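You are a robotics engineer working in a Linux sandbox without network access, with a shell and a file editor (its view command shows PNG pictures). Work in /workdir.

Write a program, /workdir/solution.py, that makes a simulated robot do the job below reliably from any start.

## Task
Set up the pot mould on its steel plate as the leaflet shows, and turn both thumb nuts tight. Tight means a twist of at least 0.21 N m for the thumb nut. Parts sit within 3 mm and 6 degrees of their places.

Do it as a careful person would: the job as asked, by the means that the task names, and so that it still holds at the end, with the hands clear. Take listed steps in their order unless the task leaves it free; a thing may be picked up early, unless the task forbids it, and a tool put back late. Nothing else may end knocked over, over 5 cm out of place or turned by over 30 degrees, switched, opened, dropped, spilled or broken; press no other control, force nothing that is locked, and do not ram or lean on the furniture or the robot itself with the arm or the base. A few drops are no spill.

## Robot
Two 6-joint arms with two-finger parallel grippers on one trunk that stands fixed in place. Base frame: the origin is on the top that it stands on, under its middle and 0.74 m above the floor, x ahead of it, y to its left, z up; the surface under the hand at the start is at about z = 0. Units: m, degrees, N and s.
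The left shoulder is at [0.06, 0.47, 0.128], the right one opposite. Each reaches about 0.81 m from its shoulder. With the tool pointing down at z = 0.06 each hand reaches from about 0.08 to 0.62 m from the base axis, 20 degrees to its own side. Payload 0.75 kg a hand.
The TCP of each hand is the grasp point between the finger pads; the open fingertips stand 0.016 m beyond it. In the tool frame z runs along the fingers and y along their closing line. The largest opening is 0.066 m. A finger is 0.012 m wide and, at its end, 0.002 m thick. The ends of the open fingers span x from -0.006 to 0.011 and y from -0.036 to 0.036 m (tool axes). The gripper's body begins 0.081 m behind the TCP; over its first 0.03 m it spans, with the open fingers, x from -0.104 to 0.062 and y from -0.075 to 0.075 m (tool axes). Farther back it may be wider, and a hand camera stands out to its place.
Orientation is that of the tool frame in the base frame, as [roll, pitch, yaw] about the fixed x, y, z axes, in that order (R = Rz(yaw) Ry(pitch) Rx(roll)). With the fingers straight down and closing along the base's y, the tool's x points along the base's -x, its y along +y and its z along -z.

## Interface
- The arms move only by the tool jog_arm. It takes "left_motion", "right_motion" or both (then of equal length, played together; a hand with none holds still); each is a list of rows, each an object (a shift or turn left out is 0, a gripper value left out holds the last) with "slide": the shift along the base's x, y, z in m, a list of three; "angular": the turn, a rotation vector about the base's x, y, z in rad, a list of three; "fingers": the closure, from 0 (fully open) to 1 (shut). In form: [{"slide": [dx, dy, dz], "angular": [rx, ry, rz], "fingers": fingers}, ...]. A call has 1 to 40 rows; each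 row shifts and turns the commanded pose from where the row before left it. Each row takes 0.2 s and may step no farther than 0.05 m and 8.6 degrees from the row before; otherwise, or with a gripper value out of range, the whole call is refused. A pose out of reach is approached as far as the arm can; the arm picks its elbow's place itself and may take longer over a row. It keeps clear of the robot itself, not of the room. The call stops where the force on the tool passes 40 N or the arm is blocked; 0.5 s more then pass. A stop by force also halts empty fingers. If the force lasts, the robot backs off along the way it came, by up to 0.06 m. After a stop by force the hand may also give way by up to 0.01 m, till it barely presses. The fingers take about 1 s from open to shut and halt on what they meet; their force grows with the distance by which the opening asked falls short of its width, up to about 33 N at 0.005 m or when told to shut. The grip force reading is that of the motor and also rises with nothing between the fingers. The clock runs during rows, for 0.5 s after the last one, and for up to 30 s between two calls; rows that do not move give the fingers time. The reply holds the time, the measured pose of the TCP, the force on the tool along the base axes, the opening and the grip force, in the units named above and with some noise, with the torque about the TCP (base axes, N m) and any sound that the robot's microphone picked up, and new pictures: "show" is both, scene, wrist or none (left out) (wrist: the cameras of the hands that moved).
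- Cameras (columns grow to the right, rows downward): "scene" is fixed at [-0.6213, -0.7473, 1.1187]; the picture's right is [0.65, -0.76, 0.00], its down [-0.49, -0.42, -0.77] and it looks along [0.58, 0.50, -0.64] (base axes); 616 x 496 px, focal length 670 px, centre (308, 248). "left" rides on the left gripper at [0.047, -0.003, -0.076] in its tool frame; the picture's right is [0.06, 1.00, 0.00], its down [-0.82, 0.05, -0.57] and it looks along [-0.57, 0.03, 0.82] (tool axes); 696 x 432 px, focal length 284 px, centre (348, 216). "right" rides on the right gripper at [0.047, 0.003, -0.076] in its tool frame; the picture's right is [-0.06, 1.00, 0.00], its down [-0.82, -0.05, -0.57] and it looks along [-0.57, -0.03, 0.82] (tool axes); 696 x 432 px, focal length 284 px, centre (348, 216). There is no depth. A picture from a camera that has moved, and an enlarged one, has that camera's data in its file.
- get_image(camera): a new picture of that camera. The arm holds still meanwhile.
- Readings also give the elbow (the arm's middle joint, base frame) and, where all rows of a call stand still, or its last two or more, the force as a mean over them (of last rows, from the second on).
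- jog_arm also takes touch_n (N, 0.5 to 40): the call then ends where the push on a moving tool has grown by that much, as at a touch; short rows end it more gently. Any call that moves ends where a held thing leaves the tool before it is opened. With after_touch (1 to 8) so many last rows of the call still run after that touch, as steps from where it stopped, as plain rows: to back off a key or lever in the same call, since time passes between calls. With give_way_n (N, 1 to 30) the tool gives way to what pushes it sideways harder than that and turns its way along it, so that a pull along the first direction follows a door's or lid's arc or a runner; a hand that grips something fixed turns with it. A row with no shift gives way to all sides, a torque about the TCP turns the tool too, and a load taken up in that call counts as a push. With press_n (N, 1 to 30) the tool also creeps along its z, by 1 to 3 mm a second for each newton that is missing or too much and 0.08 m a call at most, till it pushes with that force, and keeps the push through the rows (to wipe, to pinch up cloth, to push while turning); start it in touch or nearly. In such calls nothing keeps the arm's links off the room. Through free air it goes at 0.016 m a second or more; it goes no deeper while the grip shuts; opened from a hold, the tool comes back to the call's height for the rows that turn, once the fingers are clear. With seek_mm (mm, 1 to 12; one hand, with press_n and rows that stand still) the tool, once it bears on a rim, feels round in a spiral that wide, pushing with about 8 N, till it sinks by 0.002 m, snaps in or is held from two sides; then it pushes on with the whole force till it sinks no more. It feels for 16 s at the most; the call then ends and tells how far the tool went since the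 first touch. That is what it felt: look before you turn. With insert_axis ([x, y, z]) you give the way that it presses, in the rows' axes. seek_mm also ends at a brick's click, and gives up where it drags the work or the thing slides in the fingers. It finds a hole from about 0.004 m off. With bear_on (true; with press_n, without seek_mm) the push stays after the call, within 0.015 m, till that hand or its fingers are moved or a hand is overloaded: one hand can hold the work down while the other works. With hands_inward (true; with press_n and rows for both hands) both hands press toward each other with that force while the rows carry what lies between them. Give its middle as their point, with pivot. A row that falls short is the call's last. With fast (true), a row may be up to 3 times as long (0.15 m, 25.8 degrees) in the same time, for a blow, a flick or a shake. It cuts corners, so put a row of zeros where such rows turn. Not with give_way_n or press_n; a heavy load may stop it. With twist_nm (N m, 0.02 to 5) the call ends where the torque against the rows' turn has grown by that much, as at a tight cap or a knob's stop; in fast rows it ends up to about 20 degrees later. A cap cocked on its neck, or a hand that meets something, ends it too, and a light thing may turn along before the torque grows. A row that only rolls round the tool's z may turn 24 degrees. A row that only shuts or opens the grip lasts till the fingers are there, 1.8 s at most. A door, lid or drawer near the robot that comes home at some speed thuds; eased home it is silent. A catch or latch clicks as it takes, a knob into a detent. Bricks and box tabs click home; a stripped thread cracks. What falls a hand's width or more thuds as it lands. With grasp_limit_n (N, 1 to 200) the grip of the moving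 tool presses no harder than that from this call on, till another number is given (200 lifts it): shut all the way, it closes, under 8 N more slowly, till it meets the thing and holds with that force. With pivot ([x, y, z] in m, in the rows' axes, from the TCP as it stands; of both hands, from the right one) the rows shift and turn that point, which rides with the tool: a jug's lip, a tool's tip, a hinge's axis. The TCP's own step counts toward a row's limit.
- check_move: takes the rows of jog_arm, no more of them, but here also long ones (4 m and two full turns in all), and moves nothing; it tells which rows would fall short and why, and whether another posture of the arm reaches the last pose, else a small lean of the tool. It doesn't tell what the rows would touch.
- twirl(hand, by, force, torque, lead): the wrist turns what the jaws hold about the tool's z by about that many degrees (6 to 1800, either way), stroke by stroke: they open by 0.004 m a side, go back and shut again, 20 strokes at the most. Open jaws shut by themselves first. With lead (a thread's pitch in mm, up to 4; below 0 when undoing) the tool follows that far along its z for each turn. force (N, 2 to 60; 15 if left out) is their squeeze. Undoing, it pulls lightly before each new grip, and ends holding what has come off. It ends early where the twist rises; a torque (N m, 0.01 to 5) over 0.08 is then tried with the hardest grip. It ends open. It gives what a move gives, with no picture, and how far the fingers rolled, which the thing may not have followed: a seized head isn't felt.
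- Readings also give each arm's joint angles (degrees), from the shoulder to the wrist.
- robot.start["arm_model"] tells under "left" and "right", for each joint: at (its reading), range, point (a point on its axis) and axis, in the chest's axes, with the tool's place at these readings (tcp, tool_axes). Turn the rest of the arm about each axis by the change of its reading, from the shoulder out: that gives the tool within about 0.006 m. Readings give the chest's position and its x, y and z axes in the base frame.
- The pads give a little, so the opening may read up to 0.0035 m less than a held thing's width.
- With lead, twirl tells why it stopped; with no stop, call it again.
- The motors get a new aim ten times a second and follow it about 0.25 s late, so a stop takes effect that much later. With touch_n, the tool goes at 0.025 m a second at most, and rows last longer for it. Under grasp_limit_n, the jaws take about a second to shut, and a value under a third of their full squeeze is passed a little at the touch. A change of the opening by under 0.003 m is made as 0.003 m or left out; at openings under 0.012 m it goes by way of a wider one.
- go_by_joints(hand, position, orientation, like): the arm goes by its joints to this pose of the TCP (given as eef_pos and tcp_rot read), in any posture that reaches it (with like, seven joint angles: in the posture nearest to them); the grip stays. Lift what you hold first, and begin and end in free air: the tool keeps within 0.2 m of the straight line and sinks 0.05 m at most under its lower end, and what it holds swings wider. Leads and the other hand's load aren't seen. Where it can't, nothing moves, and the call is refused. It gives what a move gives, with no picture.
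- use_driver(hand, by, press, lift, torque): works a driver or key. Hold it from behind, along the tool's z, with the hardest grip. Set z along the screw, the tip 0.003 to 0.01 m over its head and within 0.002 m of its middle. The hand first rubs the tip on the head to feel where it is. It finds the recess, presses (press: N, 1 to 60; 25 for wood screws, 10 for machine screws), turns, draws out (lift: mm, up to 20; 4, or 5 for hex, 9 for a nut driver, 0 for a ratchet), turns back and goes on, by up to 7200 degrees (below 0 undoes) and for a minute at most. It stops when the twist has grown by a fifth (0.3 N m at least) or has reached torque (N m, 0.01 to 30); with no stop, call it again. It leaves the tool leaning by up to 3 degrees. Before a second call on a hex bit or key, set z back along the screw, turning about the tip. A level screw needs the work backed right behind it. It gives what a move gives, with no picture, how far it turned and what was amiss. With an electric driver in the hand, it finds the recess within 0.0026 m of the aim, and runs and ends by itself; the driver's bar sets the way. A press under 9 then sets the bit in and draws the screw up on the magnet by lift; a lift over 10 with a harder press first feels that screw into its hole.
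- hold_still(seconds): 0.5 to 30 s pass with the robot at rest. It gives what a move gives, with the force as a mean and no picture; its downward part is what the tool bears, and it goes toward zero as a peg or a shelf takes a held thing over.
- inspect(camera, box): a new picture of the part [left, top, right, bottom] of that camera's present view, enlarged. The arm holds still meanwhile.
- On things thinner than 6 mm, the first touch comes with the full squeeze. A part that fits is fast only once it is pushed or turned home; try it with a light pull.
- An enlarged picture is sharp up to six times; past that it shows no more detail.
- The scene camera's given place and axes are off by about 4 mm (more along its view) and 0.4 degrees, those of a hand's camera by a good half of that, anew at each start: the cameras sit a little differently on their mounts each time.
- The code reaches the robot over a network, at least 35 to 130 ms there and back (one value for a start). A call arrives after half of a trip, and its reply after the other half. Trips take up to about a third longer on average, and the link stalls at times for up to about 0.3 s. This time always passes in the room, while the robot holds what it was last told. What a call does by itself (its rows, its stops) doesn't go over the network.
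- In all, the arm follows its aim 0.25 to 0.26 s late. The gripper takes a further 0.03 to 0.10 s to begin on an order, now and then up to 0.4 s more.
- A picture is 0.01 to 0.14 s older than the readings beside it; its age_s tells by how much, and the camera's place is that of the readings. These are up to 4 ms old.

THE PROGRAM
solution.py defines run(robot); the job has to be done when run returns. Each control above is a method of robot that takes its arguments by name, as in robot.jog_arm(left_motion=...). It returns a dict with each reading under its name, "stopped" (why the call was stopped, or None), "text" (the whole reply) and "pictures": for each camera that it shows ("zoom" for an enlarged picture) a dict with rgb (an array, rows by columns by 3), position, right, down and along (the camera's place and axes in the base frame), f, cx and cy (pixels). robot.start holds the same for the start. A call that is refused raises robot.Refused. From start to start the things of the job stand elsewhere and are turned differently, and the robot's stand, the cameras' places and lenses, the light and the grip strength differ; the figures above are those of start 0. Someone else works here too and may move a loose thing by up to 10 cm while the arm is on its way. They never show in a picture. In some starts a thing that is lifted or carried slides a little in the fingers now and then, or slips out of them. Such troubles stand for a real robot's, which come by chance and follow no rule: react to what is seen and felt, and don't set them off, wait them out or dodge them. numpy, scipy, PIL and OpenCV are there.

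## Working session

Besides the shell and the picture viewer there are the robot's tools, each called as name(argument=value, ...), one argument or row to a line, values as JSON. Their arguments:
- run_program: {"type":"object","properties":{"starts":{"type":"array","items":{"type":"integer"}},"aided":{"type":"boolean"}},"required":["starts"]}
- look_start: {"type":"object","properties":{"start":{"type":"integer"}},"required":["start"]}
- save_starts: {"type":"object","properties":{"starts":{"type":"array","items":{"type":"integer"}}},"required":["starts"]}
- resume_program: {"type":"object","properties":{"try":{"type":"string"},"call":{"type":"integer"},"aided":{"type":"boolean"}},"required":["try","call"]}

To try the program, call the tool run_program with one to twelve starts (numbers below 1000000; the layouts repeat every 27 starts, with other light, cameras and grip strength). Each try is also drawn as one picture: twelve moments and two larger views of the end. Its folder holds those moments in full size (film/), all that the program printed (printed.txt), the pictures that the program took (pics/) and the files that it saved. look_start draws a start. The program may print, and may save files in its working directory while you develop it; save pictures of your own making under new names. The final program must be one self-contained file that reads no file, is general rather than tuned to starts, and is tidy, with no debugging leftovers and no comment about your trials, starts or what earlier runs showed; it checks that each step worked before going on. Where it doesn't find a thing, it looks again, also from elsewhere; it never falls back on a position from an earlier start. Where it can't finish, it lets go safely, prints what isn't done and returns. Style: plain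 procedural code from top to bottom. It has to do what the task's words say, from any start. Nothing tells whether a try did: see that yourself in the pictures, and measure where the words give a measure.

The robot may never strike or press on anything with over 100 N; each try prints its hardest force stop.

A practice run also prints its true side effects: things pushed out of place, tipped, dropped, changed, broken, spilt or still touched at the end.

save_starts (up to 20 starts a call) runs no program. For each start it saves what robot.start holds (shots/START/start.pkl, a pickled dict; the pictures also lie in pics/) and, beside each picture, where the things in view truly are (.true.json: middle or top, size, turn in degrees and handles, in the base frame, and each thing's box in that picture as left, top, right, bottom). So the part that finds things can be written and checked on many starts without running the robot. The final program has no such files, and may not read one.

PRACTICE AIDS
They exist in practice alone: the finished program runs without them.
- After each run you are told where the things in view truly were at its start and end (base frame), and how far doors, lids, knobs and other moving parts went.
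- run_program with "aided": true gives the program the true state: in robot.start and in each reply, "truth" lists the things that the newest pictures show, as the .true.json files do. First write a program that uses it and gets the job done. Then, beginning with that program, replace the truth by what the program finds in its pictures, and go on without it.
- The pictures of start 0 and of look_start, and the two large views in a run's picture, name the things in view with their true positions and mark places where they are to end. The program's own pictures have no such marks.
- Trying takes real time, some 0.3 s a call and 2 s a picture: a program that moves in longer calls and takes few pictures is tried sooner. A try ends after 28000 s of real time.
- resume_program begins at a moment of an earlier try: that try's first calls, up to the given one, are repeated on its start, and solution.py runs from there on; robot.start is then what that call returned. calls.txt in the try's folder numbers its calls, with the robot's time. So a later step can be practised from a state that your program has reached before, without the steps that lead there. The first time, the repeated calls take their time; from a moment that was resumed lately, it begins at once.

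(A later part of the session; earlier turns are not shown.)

run_program(
  starts=[232,233,234,235,236],
)

```text
start 232: the program ran to its end; ended at 2112 s after 1066 calls; force stops 0; side effects: none; picture: runs/072_start232/film.png
truly, at the start (base frame, m): mould plate middle [0.182, -0.065, 0.051], turned -93.0 degrees; mould core middle [0.046, -0.282, 0.023], turned -90.0 degrees; long wall middle [-0.106, 0.24, 0.031], turned 110.0 degrees; end wall middle [0.084, 0.262, 0.031], turned -87.0 degrees; long wall middle [0.048, 0.192, 0.031], turned 94.0 degrees; end wall middle [0.229, 0.147, 0.031], turned -92.0 degrees; collar middle [0.296, -0.339, 0.006], turned 48.0 degrees; clamp bar middle [-0.128, -0.27, 0.007], turned 113.0 degrees; drain pin middle [0.002, 0.309, 0.03], turned 101.0 degrees; thumb nut middle [0.317, 0.051, 0.009], turned 136.0 degrees; thumb nut middle [0.325, -0.054, 0.009], turned 51.0 degrees; leaflet middle [0.365, 0.309, 0.133], turned -94.0 degrees; pin holder middle [0.218, 0.305, 0.011], turned -90.0 degrees
truly, at the end (base frame, m): mould plate middle [0.182, -0.065, 0.051], turned -93.0 degrees; mould core middle [0.182, -0.065, 0.033], turned -93.0 degrees; long wall middle [0.23, -0.068, 0.041], turned 87.0 degrees; end wall middle [0.178, -0.131, 0.041], turned -4.0 degrees; long wall middle [0.134, -0.063, 0.041], turned -93.0 degrees; end wall middle [0.186, 0.001, 0.041], turned -3.0 degrees; collar middle [0.182, -0.066, 0.046], turned 87.0 degrees; clamp bar middle [0.182, -0.066, 0.079], turned 86.0 degrees; drain pin middle [0.18, -0.092, 0.074], turned -112.0 degrees; drain pin middle [0.183, -0.04, 0.074], turned 123.0 degrees; thumb nut middle [0.188, 0.042, 0.095], turned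 92.0 degrees; thumb nut middle [0.175, -0.173, 0.095], turned 2.0 degrees; leaflet middle [0.365, 0.309, 0.133], turned -94.0 degrees; pin holder middle [0.218, 0.305, 0.011], turned -90.0 degrees
The mould is set up and both nuts are tight.

start 233: the program ran to its end; ended at 1629 s after 775 calls; force stops 0; side effects: none; picture: runs/072_start233/film.png
truly, at the start (base frame, m): mould plate middle [0.243, -0.007, 0.051], turned 86.0 degrees; mould core middle [0.232, -0.245, 0.023], turned -116.0 degrees; long wall middle [0.048, 0.29, 0.031], turned 164.0 degrees; end wall middle [0.157, 0.247, 0.031], turned -105.0 degrees; long wall middle [0.241, 0.271, 0.031], turned -87.0 degrees; end wall middle [0.297, 0.263, 0.031], turned -113.0 degrees; collar middle [0.45, -0.288, 0.006], turned 54.0 degrees; clamp bar middle [0.035, -0.198, 0.007], turned -83.0 degrees; drain pin middle [0.359, 0.128, 0.03], turned -160.0 degrees; drain pin middle [0.372, 0.234, 0.03], turned 21.0 degrees; thumb nut middle [0.189, 0.412, 0.009], turned 164.0 degrees; thumb nut middle [0.484, 0.005, 0.009], turned -152.0 degrees; leaflet middle [0.541, 0.275, 0.133], turned -92.0 degrees; pin holder middle [0.368, 0.355, 0.011], turned -90.0 degrees
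truly, at the end (base frame, m): mould plate middle [0.243, -0.007, 0.051], turned 86.0 degrees; mould core middle [0.243, -0.007, 0.033], turned -94.0 degrees; long wall middle [0.291, -0.011, 0.041], turned 86.0 degrees; end wall middle [0.239, -0.073, 0.041], turned 176.0 degrees; long wall middle [0.195, -0.004, 0.041], turned -94.0 degrees; end wall middle [0.248, 0.059, 0.041], turned 176.0 degrees; collar middle [0.243, -0.008, 0.046], turned 86.0 degrees; clamp bar middle [0.244, -0.008, 0.079], turned -94.0 degrees; drain pin middle [0.245, 0.019, 0.074], turned -169.0 degrees; drain pin middle [0.242, -0.033, 0.074], turned -4.0 degrees; thumb nut middle [0.251, 0.1, 0.095], turned 109.0 degrees; thumb nut middle [0.236, -0.115, 0.095], turned -164.0 degrees; pin holder middle [0.368, 0.355, 0.011], turned -90.0 degrees; leaflet middle [0.541, 0.275, 0.133], turned -92.0 degrees
The mould is set up and both nuts are tight.

start 234: the program ran to its end; ended at 1709 s after 829 calls; force stops 0; side effects: none; picture: runs/072_start234/film.png
truly, at the start (base frame, m): mould plate middle [0.338, -0.05, 0.051], turned -90.0 degrees; mould core middle [0.18, -0.232, 0.023], turned -17.0 degrees; long wall middle [0.249, 0.253, 0.031], turned 81.0 degrees; end wall middle [0.337, 0.297, 0.031], turned -94.0 degrees; long wall middle [0.225, 0.027, 0.031], turned 87.0 degrees; end wall middle [0.399, 0.154, 0.031], turned -65.0 degrees; collar middle [0.459, -0.332, 0.006], turned -18.0 degrees; clamp bar middle [0.164, 0.048, 0.007], turned -95.0 degrees; drain pin middle [0.464, 0.1, 0.03], turned 52.0 degrees; drain pin middle [0.343, 0.188, 0.03], turned 152.0 degrees; thumb nut middle [0.301, 0.379, 0.009], turned -90.0 degrees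; thumb nut middle [0.524, -0.084, 0.009], turned 75.0 degrees; pin holder middle [0.418, 0.305, 0.011], turned -90.0 degrees; leaflet middle [0.598, 0.247, 0.133], turned -89.0 degrees
truly, at the end (base frame, m): mould plate middle [0.338, -0.05, 0.051], turned -90.0 degrees; mould core middle [0.339, -0.05, 0.033], turned -90.0 degrees; long wall middle [0.29, -0.05, 0.041], turned -90.0 degrees; end wall middle [0.338, -0.116, 0.041], turned -180.0 degrees; long wall middle [0.386, -0.05, 0.041], turned 90.0 degrees; end wall middle [0.338, 0.016, 0.041], turned 0.0 degrees; collar middle [0.338, -0.05, 0.046], turned -90.0 degrees; clamp bar middle [0.339, -0.05, 0.079], turned -90.0 degrees; drain pin middle [0.339, -0.076, 0.074], turned 42.0 degrees; drain pin middle [0.339, -0.024, 0.074], turned 147.0 degrees; thumb nut middle [0.338, 0.058, 0.095], turned -159.0 degrees; thumb nut middle [0.338, -0.158, 0.095], turned 63.0 degrees; pin holder middle [0.418, 0.305, 0.011], turned -90.0 degrees; leaflet middle [0.598, 0.247, 0.133], turned -89.0 degrees
The mould is set up and both nuts are tight.

start 235: the program ran to its end; ended at 1801 s after 854 calls; force stops 0; side effects: none; picture: runs/072_start235/film.png
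truly, at the start (base frame, m): mould plate middle [0.392, -0.015, 0.051], turned -98.0 degrees; mould core middle [0.188, -0.272, 0.023], turned -62.0 degrees; long wall middle [0.132, 0.169, 0.031], turned -6.0 degrees; end wall middle [0.423, 0.27, 0.031], turned -89.0 degrees; long wall middle [0.271, 0.298, 0.031], turned 72.0 degrees; end wall middle [0.364, 0.259, 0.031], turned -60.0 degrees; collar middle [0.429, -0.366, 0.006], turned 101.0 degrees; clamp bar middle [0.248, -0.001, 0.007], turned -93.0 degrees; drain pin middle [0.384, 0.335, 0.03], turned -5.0 degrees; drain pin middle [0.234, 0.429, 0.03], turned -86.0 degrees; thumb nut middle [0.376, 0.384, 0.009], turned 145.0 degrees; thumb nut middle [0.565, -0.07, 0.009], turned 70.0 degrees; pin holder middle [0.468, 0.355, 0.011], turned -90.0 degrees; leaflet middle [0.619, 0.371, 0.133], turned -94.0 degrees
truly, at the end (base frame, m): mould plate middle [0.391, -0.014, 0.051], turned -98.0 degrees; mould core middle [0.391, -0.014, 0.033], turned -98.0 degrees; long wall middle [0.343, -0.008, 0.041], turned -98.0 degrees; end wall middle [0.382, -0.08, 0.041], turned 172.0 degrees; long wall middle [0.439, -0.02, 0.041], turned 82.0 degrees; end wall middle [0.399, 0.051, 0.041], turned -8.0 degrees; collar middle [0.391, -0.014, 0.046], turned 82.0 degrees; clamp bar middle [0.391, -0.013, 0.079], turned -98.0 degrees; drain pin middle [0.395, 0.012, 0.074], turned -42.0 degrees; drain pin middle [0.387, -0.039, 0.074], turned -52.0 degrees; thumb nut middle [0.406, 0.093, 0.095], turned 103.0 degrees; thumb nut middle [0.377, -0.121, 0.095], turned 59.0 degrees; pin holder middle [0.468, 0.355, 0.011], turned -90.0 degrees; leaflet middle [0.619, 0.371, 0.133], turned -94.0 degrees
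The mould is set up and both nuts are tight.

start 236: the program ran to its end; ended at 2779 s after 1479 calls; force stops 0; side effects: none; picture: runs/072_start236/film.png
truly, at the start (base frame, m): mould plate middle [0.478, -0.096, 0.051], turned 3.0 degrees; mould core middle [0.094, -0.182, 0.023], turned 87.0 degrees; long wall middle [0.216, 0.22, 0.031], turned -90.0 degrees; end wall middle [0.366, 0.214, 0.031], turned -92.0 degrees; long wall middle [0.121, 0.136, 0.031], turned -78.0 degrees; end wall middle [0.416, 0.072, 0.031], turned -122.0 degrees; collar middle [0.385, -0.371, 0.006], turned -34.0 degrees; clamp bar middle [0.212, 0.004, 0.007], turned -85.0 degrees; drain pin middle [0.416, 0.211, 0.03], turned 138.0 degrees; drain pin middle [0.219, 0.346, 0.03], turned -147.0 degrees; thumb nut middle [0.309, 0.031, 0.009], turned -113.0 degrees; thumb nut middle [0.295, 0.159, 0.009], turned 8.0 degrees; pin holder middle [0.418, 0.305, 0.011], turned -90.0 degrees; leaflet middle [0.595, 0.25, 0.133], turned -92.0 degrees
truly, at the end (base frame, m): mould plate middle [0.479, -0.095, 0.051], turned 3.0 degrees; mould core middle [0.479, -0.095, 0.033], turned 3.0 degrees; long wall middle [0.482, -0.143, 0.041], turned 4.0 degrees; end wall middle [0.545, -0.091, 0.041], turned -87.0 degrees; long wall middle [0.476, -0.047, 0.041], turned -176.0 degrees; end wall middle [0.413, -0.1, 0.041], turned -87.0 degrees; collar middle [0.479, -0.095, 0.046], turned 4.0 degrees; clamp bar middle [0.479, -0.094, 0.079], turned -177.0 degrees; drain pin middle [0.453, -0.096, 0.074], turned 20.0 degrees; drain pin middle [0.504, -0.093, 0.074], turned 114.0 degrees; thumb nut middle [0.371, -0.101, 0.095], turned -154.0 degrees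; thumb nut middle [0.587, -0.088, 0.095], turned -97.0 degrees; pin holder middle [0.418, 0.305, 0.011], turned -90.0 degrees; leaflet middle [0.595, 0.25, 0.133], turned -92.0 degrees
The mould is set up and both nuts are tight.
```

```bash
cd /workdir && md5sum solution.py sol_069.py && wc -l solution.py && python3 -m py_compile solution.py && echo compiled
```

```text
cf31b8746404c90ba1ce63bdd87c854d  solution.py
cf31b8746404c90ba1ce63bdd87c854d  sol_069.py
2340 solution.py
compiled
```

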